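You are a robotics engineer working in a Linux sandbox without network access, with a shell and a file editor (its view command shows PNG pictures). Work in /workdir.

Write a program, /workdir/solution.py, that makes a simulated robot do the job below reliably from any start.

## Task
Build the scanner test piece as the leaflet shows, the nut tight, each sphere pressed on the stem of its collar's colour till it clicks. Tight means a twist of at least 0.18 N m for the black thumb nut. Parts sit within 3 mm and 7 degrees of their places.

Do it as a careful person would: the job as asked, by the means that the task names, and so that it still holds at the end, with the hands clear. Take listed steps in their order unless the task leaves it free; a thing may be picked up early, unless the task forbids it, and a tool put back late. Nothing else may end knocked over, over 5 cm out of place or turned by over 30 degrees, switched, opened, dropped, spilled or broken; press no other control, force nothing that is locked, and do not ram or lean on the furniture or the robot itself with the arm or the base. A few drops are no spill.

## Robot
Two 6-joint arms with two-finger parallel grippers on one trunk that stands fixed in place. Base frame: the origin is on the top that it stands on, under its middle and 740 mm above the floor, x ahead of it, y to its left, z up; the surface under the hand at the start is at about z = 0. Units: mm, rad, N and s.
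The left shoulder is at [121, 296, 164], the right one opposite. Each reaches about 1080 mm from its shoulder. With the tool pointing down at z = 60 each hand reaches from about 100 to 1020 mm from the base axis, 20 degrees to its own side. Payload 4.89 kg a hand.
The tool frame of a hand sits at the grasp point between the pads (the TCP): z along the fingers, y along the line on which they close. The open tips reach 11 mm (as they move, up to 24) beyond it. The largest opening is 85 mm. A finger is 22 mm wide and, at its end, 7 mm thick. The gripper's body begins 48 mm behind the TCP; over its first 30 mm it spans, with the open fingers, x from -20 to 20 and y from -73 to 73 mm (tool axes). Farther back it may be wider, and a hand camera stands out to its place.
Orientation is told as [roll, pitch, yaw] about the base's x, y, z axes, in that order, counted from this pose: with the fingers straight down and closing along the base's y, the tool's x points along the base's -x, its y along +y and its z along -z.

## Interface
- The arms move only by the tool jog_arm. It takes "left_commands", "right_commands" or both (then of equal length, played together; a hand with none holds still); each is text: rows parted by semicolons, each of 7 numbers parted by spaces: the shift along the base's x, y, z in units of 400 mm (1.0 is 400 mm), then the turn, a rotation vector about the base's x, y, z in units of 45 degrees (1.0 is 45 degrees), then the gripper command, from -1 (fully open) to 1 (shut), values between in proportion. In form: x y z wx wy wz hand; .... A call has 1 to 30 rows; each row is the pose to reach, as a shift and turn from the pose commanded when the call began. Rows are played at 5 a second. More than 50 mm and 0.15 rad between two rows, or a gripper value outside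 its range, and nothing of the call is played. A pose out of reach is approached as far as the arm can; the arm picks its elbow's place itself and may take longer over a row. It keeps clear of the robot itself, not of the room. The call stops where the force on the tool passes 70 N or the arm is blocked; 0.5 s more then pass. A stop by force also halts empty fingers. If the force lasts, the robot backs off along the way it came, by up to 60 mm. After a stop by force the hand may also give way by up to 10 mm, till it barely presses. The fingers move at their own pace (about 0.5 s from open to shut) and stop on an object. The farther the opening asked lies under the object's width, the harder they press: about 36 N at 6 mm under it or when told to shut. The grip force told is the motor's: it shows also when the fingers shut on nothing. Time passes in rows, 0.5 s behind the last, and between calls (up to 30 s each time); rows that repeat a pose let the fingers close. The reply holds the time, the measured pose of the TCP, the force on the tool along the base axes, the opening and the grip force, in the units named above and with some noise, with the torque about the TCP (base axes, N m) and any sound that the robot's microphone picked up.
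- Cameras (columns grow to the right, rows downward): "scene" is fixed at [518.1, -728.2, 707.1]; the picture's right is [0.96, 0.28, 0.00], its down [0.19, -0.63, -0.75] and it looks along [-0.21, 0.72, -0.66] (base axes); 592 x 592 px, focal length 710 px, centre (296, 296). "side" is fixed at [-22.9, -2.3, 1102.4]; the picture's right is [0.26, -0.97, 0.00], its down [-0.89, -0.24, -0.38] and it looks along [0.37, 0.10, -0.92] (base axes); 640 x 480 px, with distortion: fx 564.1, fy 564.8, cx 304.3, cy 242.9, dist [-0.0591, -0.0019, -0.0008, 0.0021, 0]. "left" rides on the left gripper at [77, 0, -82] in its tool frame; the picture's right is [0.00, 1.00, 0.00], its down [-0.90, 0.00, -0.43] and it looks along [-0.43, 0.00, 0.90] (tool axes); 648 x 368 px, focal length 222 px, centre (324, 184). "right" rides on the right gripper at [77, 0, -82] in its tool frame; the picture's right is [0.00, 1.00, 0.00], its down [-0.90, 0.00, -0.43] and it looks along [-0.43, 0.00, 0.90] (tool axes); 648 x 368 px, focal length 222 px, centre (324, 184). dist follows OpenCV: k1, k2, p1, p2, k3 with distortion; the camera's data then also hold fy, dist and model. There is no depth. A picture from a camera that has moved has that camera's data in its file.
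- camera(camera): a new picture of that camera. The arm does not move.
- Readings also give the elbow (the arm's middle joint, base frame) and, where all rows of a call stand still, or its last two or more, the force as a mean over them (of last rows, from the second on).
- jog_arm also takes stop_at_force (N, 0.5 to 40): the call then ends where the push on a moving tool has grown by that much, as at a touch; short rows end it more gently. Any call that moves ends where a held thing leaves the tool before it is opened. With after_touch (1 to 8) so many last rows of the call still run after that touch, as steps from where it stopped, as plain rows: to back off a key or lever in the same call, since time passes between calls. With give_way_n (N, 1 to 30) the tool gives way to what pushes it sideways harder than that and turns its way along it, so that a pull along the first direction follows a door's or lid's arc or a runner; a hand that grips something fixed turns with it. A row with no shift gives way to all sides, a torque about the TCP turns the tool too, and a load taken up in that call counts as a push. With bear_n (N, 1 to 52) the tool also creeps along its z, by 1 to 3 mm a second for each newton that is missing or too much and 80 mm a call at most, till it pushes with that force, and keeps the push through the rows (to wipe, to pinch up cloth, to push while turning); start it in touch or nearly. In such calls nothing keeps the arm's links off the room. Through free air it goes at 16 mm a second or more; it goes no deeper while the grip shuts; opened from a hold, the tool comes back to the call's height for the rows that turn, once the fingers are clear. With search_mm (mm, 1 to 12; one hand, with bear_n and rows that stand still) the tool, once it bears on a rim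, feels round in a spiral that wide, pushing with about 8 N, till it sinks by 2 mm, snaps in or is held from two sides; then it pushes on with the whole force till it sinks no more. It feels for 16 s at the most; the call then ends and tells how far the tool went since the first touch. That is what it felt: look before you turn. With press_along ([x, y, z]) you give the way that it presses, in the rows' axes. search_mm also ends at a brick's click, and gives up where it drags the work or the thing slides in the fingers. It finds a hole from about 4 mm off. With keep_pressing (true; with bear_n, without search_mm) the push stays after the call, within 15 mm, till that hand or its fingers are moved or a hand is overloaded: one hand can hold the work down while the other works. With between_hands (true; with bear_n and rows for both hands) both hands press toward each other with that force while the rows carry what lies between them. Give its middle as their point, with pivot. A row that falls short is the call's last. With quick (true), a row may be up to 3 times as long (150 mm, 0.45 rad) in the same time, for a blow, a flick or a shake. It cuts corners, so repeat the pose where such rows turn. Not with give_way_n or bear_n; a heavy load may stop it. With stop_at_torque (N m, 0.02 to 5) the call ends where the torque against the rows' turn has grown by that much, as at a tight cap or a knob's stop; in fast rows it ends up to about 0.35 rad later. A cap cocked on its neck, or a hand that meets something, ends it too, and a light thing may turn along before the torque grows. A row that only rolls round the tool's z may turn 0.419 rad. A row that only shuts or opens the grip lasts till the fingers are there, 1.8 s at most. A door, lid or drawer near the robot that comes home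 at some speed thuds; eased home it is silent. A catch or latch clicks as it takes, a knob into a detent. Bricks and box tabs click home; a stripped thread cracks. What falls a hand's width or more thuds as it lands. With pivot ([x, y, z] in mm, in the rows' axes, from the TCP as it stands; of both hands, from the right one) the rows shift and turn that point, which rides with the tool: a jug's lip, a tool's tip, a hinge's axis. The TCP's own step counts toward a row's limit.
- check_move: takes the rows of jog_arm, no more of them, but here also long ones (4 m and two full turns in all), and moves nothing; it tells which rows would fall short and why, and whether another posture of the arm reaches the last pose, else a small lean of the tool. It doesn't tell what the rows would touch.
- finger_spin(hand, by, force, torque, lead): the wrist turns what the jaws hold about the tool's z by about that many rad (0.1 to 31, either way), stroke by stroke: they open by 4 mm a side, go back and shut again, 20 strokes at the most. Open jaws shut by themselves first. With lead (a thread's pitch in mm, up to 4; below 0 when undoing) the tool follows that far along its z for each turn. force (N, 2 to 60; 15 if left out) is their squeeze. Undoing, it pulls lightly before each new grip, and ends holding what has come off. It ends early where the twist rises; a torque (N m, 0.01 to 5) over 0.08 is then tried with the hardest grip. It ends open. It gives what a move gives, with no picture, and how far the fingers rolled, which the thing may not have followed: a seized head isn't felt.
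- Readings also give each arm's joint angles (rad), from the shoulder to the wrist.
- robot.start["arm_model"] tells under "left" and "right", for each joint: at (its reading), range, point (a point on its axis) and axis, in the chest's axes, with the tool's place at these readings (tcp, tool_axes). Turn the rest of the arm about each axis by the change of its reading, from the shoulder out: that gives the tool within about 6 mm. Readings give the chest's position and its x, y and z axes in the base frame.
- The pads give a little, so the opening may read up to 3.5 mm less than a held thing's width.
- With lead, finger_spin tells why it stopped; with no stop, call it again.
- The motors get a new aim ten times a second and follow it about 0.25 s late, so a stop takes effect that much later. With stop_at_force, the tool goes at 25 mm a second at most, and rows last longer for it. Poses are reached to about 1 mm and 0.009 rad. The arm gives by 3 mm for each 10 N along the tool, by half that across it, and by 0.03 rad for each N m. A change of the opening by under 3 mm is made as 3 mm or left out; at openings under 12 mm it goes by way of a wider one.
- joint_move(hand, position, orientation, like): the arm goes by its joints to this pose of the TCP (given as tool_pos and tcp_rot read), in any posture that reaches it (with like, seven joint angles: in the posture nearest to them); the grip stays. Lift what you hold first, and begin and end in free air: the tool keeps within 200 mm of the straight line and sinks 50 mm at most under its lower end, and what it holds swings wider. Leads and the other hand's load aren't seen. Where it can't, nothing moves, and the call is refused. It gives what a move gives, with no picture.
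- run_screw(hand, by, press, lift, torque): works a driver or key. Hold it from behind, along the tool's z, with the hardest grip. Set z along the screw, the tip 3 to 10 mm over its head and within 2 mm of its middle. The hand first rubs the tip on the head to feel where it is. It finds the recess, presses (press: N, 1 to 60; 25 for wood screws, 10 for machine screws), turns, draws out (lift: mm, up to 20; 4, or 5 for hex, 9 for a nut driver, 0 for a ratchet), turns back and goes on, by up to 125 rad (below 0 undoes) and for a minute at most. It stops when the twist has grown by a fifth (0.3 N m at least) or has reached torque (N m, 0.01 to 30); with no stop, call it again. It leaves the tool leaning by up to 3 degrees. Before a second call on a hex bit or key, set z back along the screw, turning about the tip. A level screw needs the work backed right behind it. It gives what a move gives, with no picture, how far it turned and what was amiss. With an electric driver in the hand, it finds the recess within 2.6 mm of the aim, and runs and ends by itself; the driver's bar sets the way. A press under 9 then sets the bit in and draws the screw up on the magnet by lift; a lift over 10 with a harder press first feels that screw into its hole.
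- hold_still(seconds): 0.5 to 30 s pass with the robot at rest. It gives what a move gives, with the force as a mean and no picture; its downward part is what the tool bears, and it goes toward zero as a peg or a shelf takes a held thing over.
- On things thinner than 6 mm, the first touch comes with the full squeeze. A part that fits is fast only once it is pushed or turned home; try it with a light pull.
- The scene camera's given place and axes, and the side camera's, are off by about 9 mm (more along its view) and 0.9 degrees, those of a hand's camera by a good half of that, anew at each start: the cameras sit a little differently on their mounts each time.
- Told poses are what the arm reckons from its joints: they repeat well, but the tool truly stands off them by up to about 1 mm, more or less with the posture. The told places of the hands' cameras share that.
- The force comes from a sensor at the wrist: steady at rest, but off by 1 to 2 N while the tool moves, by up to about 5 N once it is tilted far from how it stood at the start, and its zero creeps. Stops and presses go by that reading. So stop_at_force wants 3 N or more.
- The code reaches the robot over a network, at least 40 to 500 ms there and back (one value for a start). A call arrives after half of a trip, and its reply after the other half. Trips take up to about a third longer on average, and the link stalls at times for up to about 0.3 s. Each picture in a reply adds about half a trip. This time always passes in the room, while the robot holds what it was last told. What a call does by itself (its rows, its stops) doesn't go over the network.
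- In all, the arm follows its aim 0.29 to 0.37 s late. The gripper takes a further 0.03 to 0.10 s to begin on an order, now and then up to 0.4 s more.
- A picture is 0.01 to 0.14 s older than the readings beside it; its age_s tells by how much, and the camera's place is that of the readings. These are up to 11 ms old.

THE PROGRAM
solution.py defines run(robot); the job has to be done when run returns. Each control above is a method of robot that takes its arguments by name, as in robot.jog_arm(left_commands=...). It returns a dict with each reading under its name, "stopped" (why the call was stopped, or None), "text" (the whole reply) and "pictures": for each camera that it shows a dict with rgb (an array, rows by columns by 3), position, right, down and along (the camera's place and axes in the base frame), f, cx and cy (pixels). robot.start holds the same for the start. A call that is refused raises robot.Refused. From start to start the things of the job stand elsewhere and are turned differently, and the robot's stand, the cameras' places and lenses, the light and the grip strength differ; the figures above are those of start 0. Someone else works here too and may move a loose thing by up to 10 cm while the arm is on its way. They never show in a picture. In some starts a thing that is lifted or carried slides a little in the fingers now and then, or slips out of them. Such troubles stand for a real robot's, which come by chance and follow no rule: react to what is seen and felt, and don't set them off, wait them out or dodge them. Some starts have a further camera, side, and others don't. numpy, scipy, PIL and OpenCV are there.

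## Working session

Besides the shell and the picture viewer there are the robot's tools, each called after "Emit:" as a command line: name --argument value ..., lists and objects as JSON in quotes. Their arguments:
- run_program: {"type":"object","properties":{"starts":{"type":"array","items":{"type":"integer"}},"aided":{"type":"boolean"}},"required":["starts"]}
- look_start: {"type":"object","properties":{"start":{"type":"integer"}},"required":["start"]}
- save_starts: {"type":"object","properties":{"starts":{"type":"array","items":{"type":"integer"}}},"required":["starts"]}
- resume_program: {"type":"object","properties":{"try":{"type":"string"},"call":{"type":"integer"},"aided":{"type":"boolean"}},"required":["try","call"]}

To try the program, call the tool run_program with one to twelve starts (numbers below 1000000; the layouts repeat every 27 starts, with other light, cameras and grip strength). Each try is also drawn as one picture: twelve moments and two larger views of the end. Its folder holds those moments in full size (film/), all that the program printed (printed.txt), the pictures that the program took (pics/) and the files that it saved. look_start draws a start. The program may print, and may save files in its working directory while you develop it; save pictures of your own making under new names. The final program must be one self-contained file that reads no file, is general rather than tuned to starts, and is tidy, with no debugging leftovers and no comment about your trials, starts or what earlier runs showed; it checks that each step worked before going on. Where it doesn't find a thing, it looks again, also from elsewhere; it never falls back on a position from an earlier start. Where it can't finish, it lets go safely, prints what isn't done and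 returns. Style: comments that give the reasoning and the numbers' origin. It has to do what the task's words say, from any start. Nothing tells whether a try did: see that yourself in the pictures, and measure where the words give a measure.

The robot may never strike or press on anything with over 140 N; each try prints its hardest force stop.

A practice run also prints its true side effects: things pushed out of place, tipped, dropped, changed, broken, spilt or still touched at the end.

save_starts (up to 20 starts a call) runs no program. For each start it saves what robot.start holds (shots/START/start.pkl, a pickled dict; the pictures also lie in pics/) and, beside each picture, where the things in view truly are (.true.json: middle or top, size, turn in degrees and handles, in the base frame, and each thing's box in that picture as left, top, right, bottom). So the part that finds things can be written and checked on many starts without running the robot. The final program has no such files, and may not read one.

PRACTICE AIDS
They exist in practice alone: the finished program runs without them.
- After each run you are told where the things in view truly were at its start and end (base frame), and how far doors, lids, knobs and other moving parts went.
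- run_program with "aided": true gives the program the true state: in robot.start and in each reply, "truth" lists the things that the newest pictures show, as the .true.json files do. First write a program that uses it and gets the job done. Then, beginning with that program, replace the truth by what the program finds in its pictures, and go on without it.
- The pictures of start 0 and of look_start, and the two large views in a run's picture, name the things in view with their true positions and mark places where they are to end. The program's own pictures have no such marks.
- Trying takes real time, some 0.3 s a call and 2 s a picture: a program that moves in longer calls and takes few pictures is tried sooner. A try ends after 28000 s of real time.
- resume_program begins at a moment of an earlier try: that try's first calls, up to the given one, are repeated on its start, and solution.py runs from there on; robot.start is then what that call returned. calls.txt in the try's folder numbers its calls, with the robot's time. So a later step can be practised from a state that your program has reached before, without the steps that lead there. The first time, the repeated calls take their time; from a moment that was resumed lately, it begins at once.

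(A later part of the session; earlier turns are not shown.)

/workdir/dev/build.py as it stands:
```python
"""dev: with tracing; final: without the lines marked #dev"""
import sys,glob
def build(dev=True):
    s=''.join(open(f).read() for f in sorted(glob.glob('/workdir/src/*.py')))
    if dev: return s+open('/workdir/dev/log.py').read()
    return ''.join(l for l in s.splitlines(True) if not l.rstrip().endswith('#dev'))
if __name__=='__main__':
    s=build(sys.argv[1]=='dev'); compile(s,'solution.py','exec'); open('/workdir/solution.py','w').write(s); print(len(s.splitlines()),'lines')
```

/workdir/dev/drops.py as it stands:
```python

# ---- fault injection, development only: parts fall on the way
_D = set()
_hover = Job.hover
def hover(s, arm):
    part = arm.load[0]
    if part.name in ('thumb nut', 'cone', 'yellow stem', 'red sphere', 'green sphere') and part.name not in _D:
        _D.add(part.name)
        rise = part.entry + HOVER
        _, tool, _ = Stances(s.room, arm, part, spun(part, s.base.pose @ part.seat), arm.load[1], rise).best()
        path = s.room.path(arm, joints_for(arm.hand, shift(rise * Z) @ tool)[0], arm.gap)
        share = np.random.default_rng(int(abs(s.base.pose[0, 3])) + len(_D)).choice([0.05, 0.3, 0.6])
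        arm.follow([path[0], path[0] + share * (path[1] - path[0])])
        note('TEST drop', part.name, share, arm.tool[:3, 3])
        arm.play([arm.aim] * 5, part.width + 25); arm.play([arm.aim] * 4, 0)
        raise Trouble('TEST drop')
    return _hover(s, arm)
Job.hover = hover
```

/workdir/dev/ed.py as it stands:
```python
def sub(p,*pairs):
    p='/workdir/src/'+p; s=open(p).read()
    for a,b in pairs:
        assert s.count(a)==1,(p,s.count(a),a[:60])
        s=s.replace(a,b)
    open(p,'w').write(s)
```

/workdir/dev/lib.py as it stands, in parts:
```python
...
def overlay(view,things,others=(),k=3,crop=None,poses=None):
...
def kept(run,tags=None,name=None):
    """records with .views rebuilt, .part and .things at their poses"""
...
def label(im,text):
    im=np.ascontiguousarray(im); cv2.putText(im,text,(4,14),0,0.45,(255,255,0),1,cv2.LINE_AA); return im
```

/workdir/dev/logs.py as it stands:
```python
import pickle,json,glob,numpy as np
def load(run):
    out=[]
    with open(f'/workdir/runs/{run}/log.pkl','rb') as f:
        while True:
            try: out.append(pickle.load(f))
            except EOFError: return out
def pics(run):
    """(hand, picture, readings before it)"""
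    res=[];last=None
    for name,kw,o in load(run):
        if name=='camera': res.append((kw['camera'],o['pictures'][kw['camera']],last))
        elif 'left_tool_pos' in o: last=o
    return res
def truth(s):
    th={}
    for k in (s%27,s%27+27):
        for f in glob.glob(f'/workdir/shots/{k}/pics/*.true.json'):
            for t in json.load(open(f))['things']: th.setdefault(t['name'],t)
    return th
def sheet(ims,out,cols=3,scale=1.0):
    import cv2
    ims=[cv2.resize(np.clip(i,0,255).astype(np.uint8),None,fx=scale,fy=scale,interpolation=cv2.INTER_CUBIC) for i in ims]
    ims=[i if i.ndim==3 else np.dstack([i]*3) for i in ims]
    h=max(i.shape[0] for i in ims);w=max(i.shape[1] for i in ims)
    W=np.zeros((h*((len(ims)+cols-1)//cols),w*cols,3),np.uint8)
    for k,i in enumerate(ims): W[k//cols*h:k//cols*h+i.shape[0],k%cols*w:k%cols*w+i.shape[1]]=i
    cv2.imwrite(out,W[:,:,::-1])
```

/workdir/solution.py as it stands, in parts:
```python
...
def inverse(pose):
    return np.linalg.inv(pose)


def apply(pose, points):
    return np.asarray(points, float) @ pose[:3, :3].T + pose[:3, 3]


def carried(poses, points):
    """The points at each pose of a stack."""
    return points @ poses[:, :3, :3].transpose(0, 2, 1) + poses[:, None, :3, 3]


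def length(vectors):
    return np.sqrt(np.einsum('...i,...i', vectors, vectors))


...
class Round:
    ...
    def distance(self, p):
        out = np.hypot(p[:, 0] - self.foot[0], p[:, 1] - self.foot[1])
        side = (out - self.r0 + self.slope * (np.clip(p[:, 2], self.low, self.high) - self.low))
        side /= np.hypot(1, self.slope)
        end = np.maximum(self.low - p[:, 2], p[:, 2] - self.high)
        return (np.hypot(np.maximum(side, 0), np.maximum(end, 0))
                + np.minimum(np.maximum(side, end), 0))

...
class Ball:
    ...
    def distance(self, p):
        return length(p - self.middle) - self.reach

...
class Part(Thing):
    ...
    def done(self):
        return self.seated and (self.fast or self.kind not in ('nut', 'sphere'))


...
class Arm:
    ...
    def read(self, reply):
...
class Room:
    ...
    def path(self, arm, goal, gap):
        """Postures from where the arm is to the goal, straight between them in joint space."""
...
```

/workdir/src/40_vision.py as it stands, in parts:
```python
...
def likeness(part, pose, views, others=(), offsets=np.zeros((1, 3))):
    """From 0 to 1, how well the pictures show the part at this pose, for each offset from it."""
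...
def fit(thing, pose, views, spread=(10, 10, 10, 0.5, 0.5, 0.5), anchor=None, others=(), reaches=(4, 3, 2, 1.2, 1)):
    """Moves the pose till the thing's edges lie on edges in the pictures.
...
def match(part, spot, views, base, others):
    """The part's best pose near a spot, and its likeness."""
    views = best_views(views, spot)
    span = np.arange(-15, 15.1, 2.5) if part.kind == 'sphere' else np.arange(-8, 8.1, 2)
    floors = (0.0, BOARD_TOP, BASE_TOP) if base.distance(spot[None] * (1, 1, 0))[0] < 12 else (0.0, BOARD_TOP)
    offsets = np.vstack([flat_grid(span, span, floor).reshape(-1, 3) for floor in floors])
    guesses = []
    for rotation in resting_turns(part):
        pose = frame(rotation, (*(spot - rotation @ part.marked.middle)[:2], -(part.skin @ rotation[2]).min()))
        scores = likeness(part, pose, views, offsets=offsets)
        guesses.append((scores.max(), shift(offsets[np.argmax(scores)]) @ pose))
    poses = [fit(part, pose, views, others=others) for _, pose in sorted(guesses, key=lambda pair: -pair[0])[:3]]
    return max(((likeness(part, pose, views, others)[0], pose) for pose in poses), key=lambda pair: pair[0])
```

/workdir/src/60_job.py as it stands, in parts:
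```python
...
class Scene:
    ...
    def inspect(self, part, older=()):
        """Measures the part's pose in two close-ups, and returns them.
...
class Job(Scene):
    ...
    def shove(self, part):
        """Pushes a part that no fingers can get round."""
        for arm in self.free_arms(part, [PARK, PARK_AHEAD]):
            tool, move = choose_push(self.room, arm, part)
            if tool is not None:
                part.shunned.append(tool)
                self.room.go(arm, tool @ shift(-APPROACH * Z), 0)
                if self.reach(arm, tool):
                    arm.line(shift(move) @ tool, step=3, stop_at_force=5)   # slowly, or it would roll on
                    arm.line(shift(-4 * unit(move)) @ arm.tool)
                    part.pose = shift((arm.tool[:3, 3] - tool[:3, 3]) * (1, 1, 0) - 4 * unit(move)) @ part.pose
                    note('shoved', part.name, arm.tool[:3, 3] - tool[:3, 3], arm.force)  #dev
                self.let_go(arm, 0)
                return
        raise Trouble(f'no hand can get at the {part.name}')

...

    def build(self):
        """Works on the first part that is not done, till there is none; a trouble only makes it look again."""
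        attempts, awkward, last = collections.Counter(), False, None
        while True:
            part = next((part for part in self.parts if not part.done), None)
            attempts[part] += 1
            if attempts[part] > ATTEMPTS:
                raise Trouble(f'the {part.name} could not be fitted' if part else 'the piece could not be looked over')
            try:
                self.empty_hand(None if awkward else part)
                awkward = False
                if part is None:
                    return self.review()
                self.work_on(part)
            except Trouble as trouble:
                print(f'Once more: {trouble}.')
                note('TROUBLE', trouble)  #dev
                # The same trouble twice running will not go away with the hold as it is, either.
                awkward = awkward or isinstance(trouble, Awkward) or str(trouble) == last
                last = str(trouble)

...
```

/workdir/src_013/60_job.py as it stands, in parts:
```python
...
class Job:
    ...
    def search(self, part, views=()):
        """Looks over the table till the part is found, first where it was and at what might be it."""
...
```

```bash
cd /workdir && grep "red sphere" runs/023_start52/trace.txt | grep "inspect\|shoved\|push \|TEST\|aside" | grep -v "inf None" | cut -c1-125 | head -20; cd dev; python3 - <<'EOF'
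from lib import *
R=kept('023_start52',['inspect'],'red sphere')
ims=[label(overlay(r.views[0],[r.part],r.things,k=2,crop=200),f'{r.n}') for r in (R[0],R[3],R[-1])]
sheet(ims,'/workdir/v/a.png',cols=3)
EOF
```

```text
343 827s inspect red sphere 0.09 [441.8 160.3  22.1] tilt 66.1 [30.2   2.6   3.12]
347 836s inspect red sphere 0.7 [429.3 193.6  20. ] tilt 76.8 [-0.11 -0.06 -0.01]
351 852s push red sphere left 2.53 [-18.89 -70.51   0.  ] [[ -0.    -0.69  -0.72]
355 864s shoved red sphere [ -5.23 -15.94   0.59] [-0.4 -0.6 -0.2]
362 875s inspect red sphere 0.66 [429.7 190.8  19.9] tilt 77.5 [ 4.66  9.28 -0.58]
367 896s push red sphere left 3.74 [-28.   0.   0.] [[  0.     0.69  -0.72]
371 908s shoved red sphere [-12.41  -0.19   0.79] [-0.2  0.1  0.1]
378 918s inspect red sphere 0.74 [427.2 192.4  19.8] tilt 77.8 [ 5.9   1.85 -0.48]
382 934s push red sphere left 2.41 [-21.5  -37.24   0.  ] [[ -0.    -0.69  -0.72]
386 947s shoved red sphere [ -8.1  -13.71   0.09] [-0.5 -0.4  0. ]
393 958s inspect red sphere 0.78 [426.7 189.1  19.9] tilt 79.4 [ 5.58  6.96 -0.34]
397 974s push red sphere left 2.45 [-33.   0.   0.] [[  0.     0.69  -0.72]
401 986s shoved red sphere [-8.58 -0.07 -0.15] [-0.7 -0.1 -0.1]
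408 1000s inspect red sphere 0.77 [423.9 190.8  19.8] tilt 77.2 [ 1.83  1.76 -0.12]
412 1024s push red sphere left 3.48 [-28.   0.   0.] [[  0.     0.69  -0.72]
416 1036s shoved red sphere [-24.03  -0.16  -0.4 ] [-0.  -0.3 -0.3]
423 1047s inspect red sphere 0.69 [408.5 180.2  20.4] tilt 77.3 [  4.6  -10.43   0.06]
432 1070s TEST drop red sphere 0.3 [405.7 182.1  86.2]
443 1095s inspect red sphere 0.74 [378.9 218.3  20.2] tilt 77.6 [-0.18  0.11  0.27]
455 1125s inspect red sphere 0.74 [378.8 218.3  19.8] tilt 78.2 [-0.07 -0.06 -0.45]
```

View /workdir/v/a.png

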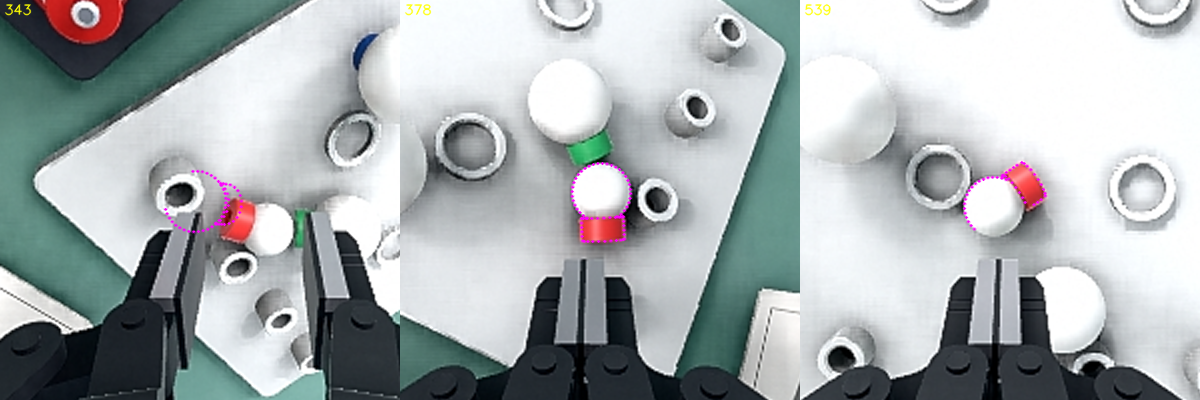

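```bash
cd /workdir && python3 - <<'EOF'
import re,sys; sys.path.insert(0,'/workdir/dev')
from ed import sub
sub('60_job.py',
('''        """Pushes a part that no fingers can get round."""
''','''        """Pushes a part that no fingers can get round, after a new look at its neighbours."""
        for other in self.placed_parts:
            if other is not part and not other.seated and length(other.place - part.place) < 70:
                self.inspect(other)
'''),
('''    def build(self):
        """Works on the first part that is not done, till there is none; a trouble only makes it look again."""
''','''    def next_part(self, attempts):
        """The first one that is not done. Stems, and spheres, go on in any order: a stubborn one lets others by."""
        undone = [part for part in self.parts if not part.done]
        if undone and undone[0].kind in ('stem', 'sphere'):
            return min((part for part in undone if part.kind == undone[0].kind), key=lambda part: attempts[part] // 3)
        return next(iter(undone), None)

    def build(self):
        """Works on part after part, till all are done; a trouble only makes it look again."""
'''),
("part = next((part for part in self.parts if not part.done), None)","part = self.next_part(attempts)"))
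EOF
python3 dev/build.py dev && sed -e "s/('thumb nut', 'cone', 'yellow stem', 'red sphere', 'green sphere')/('thumb nut', 'small step plate', 'large step plate', 'green stem', 'red sphere', 'green sphere')/" dev/drops.py >> solution.py && python3 -c "import solution"; awk 'length>120' src/*.py | grep -v '#dev' | cut -c1-200; cp -r src src_024
```

```text
2010 lines
```

Emit:
run_program --starts '[52,5,13]'

```text
start 52: the program ran to its end; ended at 2183 s after 620 calls; force stops 0; side effects: none; picture: runs/024_start52/film.png
truly, at the start (base frame, mm): test piece base middle [382.0, -44.0, 35.0], turned 97.0 degrees; red stem middle [345.0, 230.0, 35.0], turned 34.0 degrees; yellow stem middle [455.0, 312.0, 44.0], turned -93.0 degrees; green stem middle [446.0, 150.0, 53.0], turned -93.0 degrees; blue stem middle [452.0, 258.0, 62.0], turned -93.0 degrees; large step plate middle [392.0, -298.0, 13.0], turned 7.0 degrees; medium step plate middle [302.0, -238.0, 13.0], turned 8.0 degrees; small step plate middle [483.0, -236.0, 13.0], turned -60.0 degrees; gauge cone middle [480.0, -441.0, 30.0], turned -146.0 degrees; red collar sphere middle [411.0, 158.0, 20.0], turned -8.0 degrees; yellow collar sphere middle [276.0, 328.0, 22.0], turned -135.0 degrees; green collar sphere middle [399.0, 222.0, 24.0], turned -31.0 degrees; blue collar sphere middle [344.0, 158.0, 32.0], turned -65.0 degrees; black thumb nut middle [226.0, -252.0, 12.0], turned 97.0 degrees; test piece leaflet middle [626.0, -11.0, 133.0], turned -89.0 degrees; sphere parts board middle [366.0, 236.0, 12.0], turned -93.0 degrees
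truly, at the end (base frame, mm): test piece base middle [382.0, -44.0, 35.0], turned 97.0 degrees; red stem middle [345.0, 230.0, 35.0], turned 34.0 degrees; yellow stem middle [455.0, 312.0, 44.0], turned -93.0 degrees; green stem middle [446.0, 150.0, 53.0], turned -93.0 degrees; blue stem middle [452.0, 258.0, 62.0], turned -93.0 degrees; large step plate middle [387.0, -79.0, 28.0], turned 97.0 degrees; medium step plate middle [387.0, -79.0, 38.0], turned 7.0 degrees; small step plate middle [387.0, -79.0, 48.0], turned 7.0 degrees; gauge cone middle [480.0, -441.0, 30.0], turned -146.0 degrees; red collar sphere middle [411.0, 158.0, 20.0], turned -8.0 degrees; yellow collar sphere middle [276.0, 328.0, 22.0], turned -135.0 degrees; green collar sphere middle [399.0, 222.0, 24.0], turned -31.0 degrees; blue collar sphere middle [344.0, 158.0, 32.0], turned -65.0 degrees; black thumb nut middle [325.0, -98.0, 32.0], turned -178.0 degrees; gauge parts board middle [363.0, -328.0, 4.0], turned -90.0 degrees; sphere parts board middle [366.0, 236.0, 12.0], turned -93.0 degrees
Once more: TEST drop.
The large step plate slipped out of the fingers.
Once more: TEST drop.
The small step plate slipped out of the fingers.
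Once more: TEST drop.
The thumb nut slipped out of the fingers.
Once more: the thumb nut was not found.
Once more: the thumb nut was not found.
Once more: the thumb nut was not found.
Once more: the thumb nut was not found.
Once more: no hand can get at the thumb nut.
Once more: no hand can get at the thumb nut.
Once more: no hand can get at the thumb nut.
Once more: no hand can get at the thumb nut.
Once more: no hand can get at the thumb nut.
Once more: no place to look from.
Once more: no place to look from.
Once more: no place to look from.
Once more: no place to look from.
Once more: no place to look from.
Stopped: the thumb nut could not be fitted. Not done: thumb nut, cone, red stem, yellow stem, green stem, blue stem, red sphere, yellow sphere, green sphere, blue sphere.

start 5: the program ran to its end; ended at 949 s after 429 calls; force stops 0; side effects: none; picture: runs/024_start5/film.png
truly, at the start (base frame, mm): test piece base middle [279.0, 6.0, 35.0], turned -8.0 degrees; red stem middle [220.0, 419.0, 7.0], turned 21.0 degrees; yellow stem middle [437.0, 364.0, 44.0], turned -87.0 degrees; green stem middle [444.0, 202.0, 53.0], turned -87.0 degrees; blue stem middle [440.0, 310.0, 62.0], turned -87.0 degrees; large step plate middle [504.0, -272.0, 10.0], turned -142.0 degrees; medium step plate middle [246.0, -397.0, 9.0], turned 100.0 degrees; small step plate middle [338.0, -141.0, 11.0], turned -76.0 degrees; gauge cone middle [294.0, -236.0, 30.0], turned 25.0 degrees; red collar sphere middle [408.0, 205.0, 20.0], turned 105.0 degrees; yellow collar sphere middle [339.0, 212.0, 22.0], turned -44.0 degrees; green collar sphere middle [245.0, 157.0, 23.0], turned -71.0 degrees; blue collar sphere middle [389.0, 319.0, 32.0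], turned 18.0 degrees; black thumb nut middle [485.0, -365.0, 13.0], turned 151.0 degrees; test piece leaflet middle [608.0, 99.0, 133.0], turned -91.0 degrees; gauge parts board middle [355.0, -263.0, 4.0], turned -94.0 degrees
truly, at the end (base frame, mm): test piece base middle [278.0, 6.0, 35.0], turned -8.0 degrees; red stem middle [375.0, -63.0, 50.0], turned 7.0 degrees; yellow stem middle [167.0, -35.0, 59.0], turned -156.0 degrees; green stem middle [390.0, 46.0, 68.0], turned -101.0 degrees; blue stem middle [182.0, 75.0, 77.0], turned -141.0 degrees; large step plate middle [243.0, 11.0, 28.0], turned -98.0 degrees; medium step plate middle [244.0, 10.0, 38.0], turned 172.0 degrees; small step plate middle [244.0, 11.0, 48.0], turned 82.0 degrees; gauge cone middle [325.0, -1.0, 45.0], turned 62.0 degrees; red collar sphere middle [375.0, -63.0, 86.0], turned -7.0 degrees; yellow collar sphere middle [167.0, -35.0, 107.0], turned 71.0 degrees; green collar sphere middle [390.0, 46.0, 127.0], turned 103.0 degrees; blue collar sphere middle [182.0, 75.0, 148.0], turned -20.0 degrees; black thumb nut middle [243.0, 10.0, 61.0], turned 2.0 degrees; sphere parts board middle [356.0, 279.0, 12.0], turned -87.0 degrees; gauge parts board middle [355.0, -263.0, 4.0], turned -94.0 degrees
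Once more: TEST drop.
The large step plate slipped out of the fingers.
Once more: TEST drop.
The small step plate slipped out of the fingers.
Once more: TEST drop.
The thumb nut slipped out of the fingers.
Once more: the red stem cannot be set in as it is held.
Once more: TEST drop.
The green stem slipped out of the fingers.
Once more: TEST drop.
The red sphere slipped out of the fingers.
Once more: TEST drop.
The green sphere slipped out of the fingers.
The test piece is built.

start 13: the program ran to its end; ended at 994 s after 456 calls; force stops 0; side effects: none; picture: runs/024_start13/film.png
truly, at the start (base frame, mm): test piece base middle [311.0, -20.0, 35.0], turned -3.0 degrees; red stem middle [420.0, 235.0, 35.0], turned 78.0 degrees; yellow stem middle [398.0, 364.0, 44.0], turned -89.0 degrees; green stem middle [401.0, 202.0, 53.0], turned -89.0 degrees; blue stem middle [399.0, 310.0, 62.0], turned -89.0 degrees; large step plate middle [379.0, -271.0, 13.0], turned 171.0 degrees; medium step plate middle [256.0, -373.0, 12.0], turned 23.0 degrees; small step plate middle [248.0, -214.0, 13.0], turned 150.0 degrees; gauge cone middle [173.0, -249.0, 28.0], turned 42.0 degrees; red collar sphere middle [66.0, 287.0, 12.0], turned -55.0 degrees; yellow collar sphere middle [252.0, 213.0, 22.0], turned -108.0 degrees; green collar sphere middle [355.0, 313.0, 24.0], turned -28.0 degrees; blue collar sphere middle [293.0, 419.0, 24.0], turned 123.0 degrees; black thumb nut middle [324.0, -185.0, 17.0], turned -168.0 degrees; test piece leaflet middle [568.0, 24.0, 133.0], turned -88.0 degrees; sphere parts board middle [314.0, 282.0, 12.0], turned -89.0 degrees
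truly, at the end (base frame, mm): test piece base middle [310.0, -20.0, 35.0], turned -3.0 degrees; red stem middle [412.0, -80.0, 50.0], turned 45.0 degrees; yellow stem middle [202.0, -70.0, 59.0], turned -167.0 degrees; green stem middle [418.0, 29.0, 68.0], turned 38.0 degrees; blue stem middle [208.0, 39.0, 77.0], turned -137.0 degrees; large step plate middle [275.0, -19.0, 28.0], turned 177.0 degrees; medium step plate middle [275.0, -19.0, 38.0], turned 87.0 degrees; small step plate middle [275.0, -19.0, 48.0], turned 177.0 degrees; gauge cone middle [358.0, -23.0, 45.0], turned -53.0 degrees; red collar sphere middle [412.0, -80.0, 86.0], turned 80.0 degrees; yellow collar sphere middle [202.0, -70.0, 107.0], turned 74.0 degrees; green collar sphere middle [418.0, 29.0, 127.0], turned -161.0 degrees; blue collar sphere middle [208.0, 39.0, 148.0], turned 105.0 degrees; black thumb nut middle [275.0, -19.0, 61.0], turned -43.0 degrees; sphere parts board middle [314.0, 282.0, 12.0], turned -89.0 degrees; gauge parts board middle [312.0, -255.0, 4.0], turned -89.0 degrees
Once more: TEST drop.
The large step plate slipped out of the fingers.
Once more: TEST drop.
The small step plate slipped out of the fingers.
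Once more: TEST drop.
The thumb nut slipped out of the fingers.
Once more: the thumb nut cannot be set in as it is held.
Once more: TEST drop.
Once more: the green stem cannot be set in as it is held.
Once more: TEST drop.
The red sphere slipped out of the fingers.
Once more: TEST drop.
The green sphere slipped out of the fingers.
Once more: the green sphere had to be pushed into the open.
The test piece is built.
```

```bash
cd /workdir && grep -A400 "TEST drop thumb" runs/024_start52/trace.txt | grep "TEST\|inspect\|TROUBLE" | cut -c1-110 | head -60 | awk 'NR<5||NR>22' | tail -26; tail -5 runs/024_start52/calls.txt; cd dev; python3 - <<'EOF'
from lib import *
L=load('024_start52'); P=np.array([325,-98,32.]); ims=[]
r=kept('024_start52',['inspect'],'thumb nut')[0]
n0=r.n+8; d=None
for n in range(n0,len(L)):
    name,kw,o=L[n]
    if name=='camera':
        pic=o['pictures'][kw['camera']]; v=P-np.array(pic['position']); z=v@np.array(pic['along'])
        u=np.array([v@np.array(pic['right']),v@np.array(pic['down'])])*pic['f']/z+(pic['cx'],pic['cy'])
        if z>0 and 50<u[0]<600 and 50<u[1]<310 and np.linalg.norm(v)<260:
            c=u.astype(int); im=cv2.resize(pic['rgb'][c[1]-50:c[1]+50,c[0]-50:c[0]+50],None,fx=2.4,fy=2.4,interpolation=cv2.INTER_CUBIC)
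            ims.append(label(im,f'{n} {np.linalg.norm(v):.0f}mm'))
print(len(ims)); sheet(ims[:10],'/workdir/v/a.png',cols=5)
print(L[-1][2].get('left_tool_pos'),L[-1][2].get('right_tool_pos'))
EOF
```

```text
144 278s TROUBLE TEST drop
151 291s inspect thumb nut 0.01 [512.6 101.2  13.9] tilt 60.0 [11.16  2.21 -7.42]
155 302s inspect thumb nut 0.13 [371.5 189.8   8.4] tilt 27.8 [ 2.72  5.7  -2.8 ]
464 1626s TROUBLE no hand can get at the thumb nut
469 1634s inspect thumb nut 0.29 [ 437.6 -157.9   12.3] tilt 44.6 [ 2.35  1.65 -1.66]
473 1644s inspect thumb nut 0.0 [ 540.3 -255.    12.1] tilt 43.2 [ 5.04  8.69 -9.21]
481 1672s inspect thumb nut 0.48 [ 330.8 -171.2    8.8] tilt 19.2 [ 3.63 -3.67 -4.21]
488 1691s TROUBLE no hand can get at the thumb nut
493 1699s inspect thumb nut 0.35 [ 330.  -170.3    8.7] tilt 5.9 [-0.73  0.95 -1.83]
498 1712s inspect thumb nut 0.18 [386.4  80.3   7.6] tilt 22.0 [  7.09   3.31 -12.4 ]
510 1756s inspect thumb nut 0.39 [301.5  66.1  11.7] tilt 16.9 [ 0.23 -1.16  1.48]
517 1777s TROUBLE no hand can get at the thumb nut
522 1785s inspect thumb nut 0.4 [302.   66.8   8.3] tilt 4.4 [ 0.42  0.66 -3.39]
529 1806s TROUBLE no hand can get at the thumb nut
534 1814s inspect thumb nut 0.28 [303.   72.   10.3] tilt 22.1 [1.   5.25 1.25]
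538 1825s inspect thumb nut 0.22 [284.1 193.8   1.3] tilt 68.6 [-2.38 -1.72 -4.74]
545 1850s inspect thumb nut 0.07 [ 395.5 -177.    21.1] tilt 98.1 [-5.35 11.49  7.17]
603 2128s TROUBLE no hand can get at the thumb nut
608 2136s inspect thumb nut 0.25 [302.7  66.5   6.4] tilt 31.3 [-0.29 -5.53 -4.31]
615 2158s inspect thumb nut 0.15 [ 375.  -172.1   10.9] tilt 93.8 [  0.25 -11.6   -8.02]
619 2171s inspect thumb nut 0.28 [ 328.1 -168.3   10.2] tilt 16.6 [ 1.85 -0.51 -0.66]
620 2183s TROUBLE no place to look from
620 2183s TROUBLE no place to look from
620 2183s TROUBLE no place to look from
620 2183s TROUBLE no place to look from
620 2183s TROUBLE no place to look from
616 2166.9 s jog_arm
617 2167.1 s camera
618 2170.8 s jog_arm
619 2171.1 s camera
620 2182.6 s jog_arm
33
[340.3, 429.9, 299.8] [339.8, -430.3, 300.6]
```

View /workdir/v/a.png

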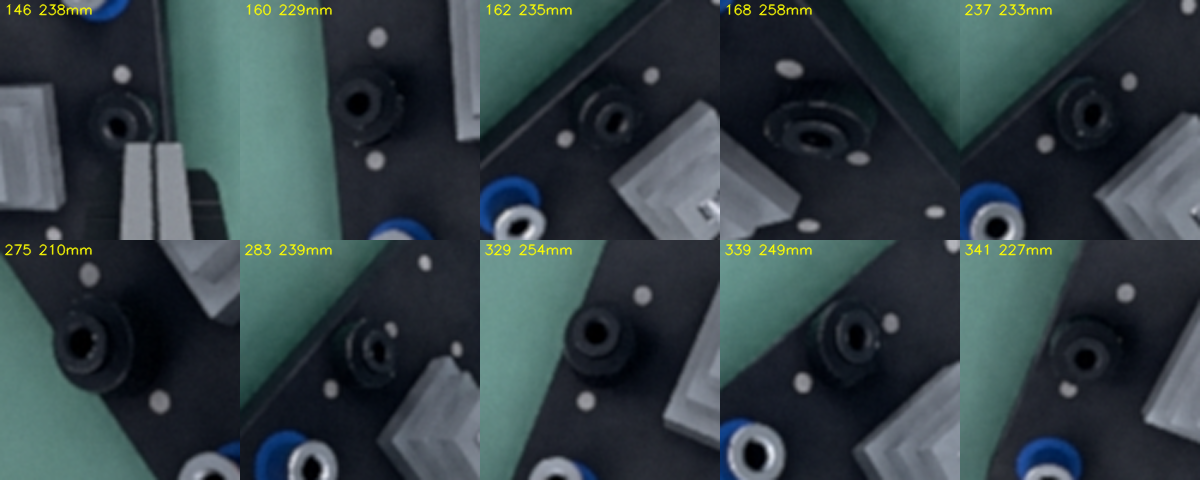

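```bash
cd /workdir && python3 - <<'EOF'
import re,sys; sys.path.insert(0,'/workdir/dev')
from ed import sub
sub('40_vision.py',
('''    poses = [fit(part, pose, views, others=others) for _, pose in sorted(guesses, key=lambda pair: -pair[0])[:3]]
    return max(((likeness(part, pose, views, others)[0], pose) for pose in poses), key=lambda pair: pair[0])
''','''    poses = [fit(part, pose, views, others=others) for _, pose in sorted(guesses, key=lambda pair: -pair[0])[:3]]
    # A corner of the base can pass for the nut, but nothing lies inside its slab.
    possible = base.pieces[0].distance(carried(inverse(base.pose) @ poses, part.middle[None])[:, 0]) > 0
    scores = possible * [likeness(part, pose, views, others)[0] for pose in poses]
    return scores.max(), poses[np.argmax(scores)]
'''))
EOF
python3 dev/build.py final && python3 - <<'EOF'
import ast,re,builtins,collections
src=open('/workdir/solution.py').read(); t=ast.parse(src)
words=collections.Counter(re.findall(r'\w+',src))
# names defined once and never used
for n in ast.walk(t):
    if isinstance(n,(ast.FunctionDef,ast.ClassDef)) and words[n.name]<2 and not n.name.startswith('__'): print('unused def',n.name)
    if isinstance(n,ast.FunctionDef):
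        stores={x.id for x in ast.walk(n) if isinstance(x,ast.Name) and isinstance(x.ctx,ast.Store)}|{a.arg for a in n.args.args}
        loads={x.id for x in ast.walk(n) if isinstance(x,ast.Name) and isinstance(x.ctx,ast.Load)}
        for v in stores-loads-{'_','self'}: print('unused in',n.name,v)
top={x.id for s in t.body if isinstance(s,ast.Assign) for x in ast.walk(s) if isinstance(x,ast.Name) and isinstance(x.ctx,ast.Store)}
print([v for v in top if words[v]<2])
allst={x.id for x in ast.walk(t) if isinstance(x,ast.Name) and isinstance(x.ctx,ast.Store)}|{a.arg for a in ast.walk(t) if isinstance(a,ast.arg)}|{n.name for n in ast.walk(t) if isinstance(n,(ast.FunctionDef,ast.ClassDef))}|{(a.asname or a.name) for n in ast.walk(t) if isinstance(n,(ast.Import,ast.ImportFrom)) for a in n.names}|{h.name for h in ast.walk(t) if isinstance(h,ast.ExceptHandler)}
print('undefined',{x.id for x in ast.walk(t) if isinstance(x,ast.Name) and isinstance(x.ctx,ast.Load)}-allst-set(dir(builtins)))
print([l for l in src.splitlines() if re.search(r'\b(dev|trial|truth|TEST|note\(|keep\(|open\(|start \d|earlier run)',l)])
EOF
cd dev && python3 - <<'EOF'
from lib import *
r=kept('024_start5',['inspect'],'thumb nut')[0]; p=r.part
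print(match(p,apply(p.pose,p.marked.middle),r.views,r.base,r.things)[0])
for r in kept('024_start52',['inspect'],'thumb nut'):
    if r.n==481: p=r.part; print(match(p,apply(p.pose,p.marked.middle),r.views,r.base,r.things)[0])
EOF
```

```text
1952 lines
unused def run
[]
undefined set()
['        self.develop()', '    def develop(self):', '            view.develop()', '            view.develop()']
0.5584734210100587
0.0
```

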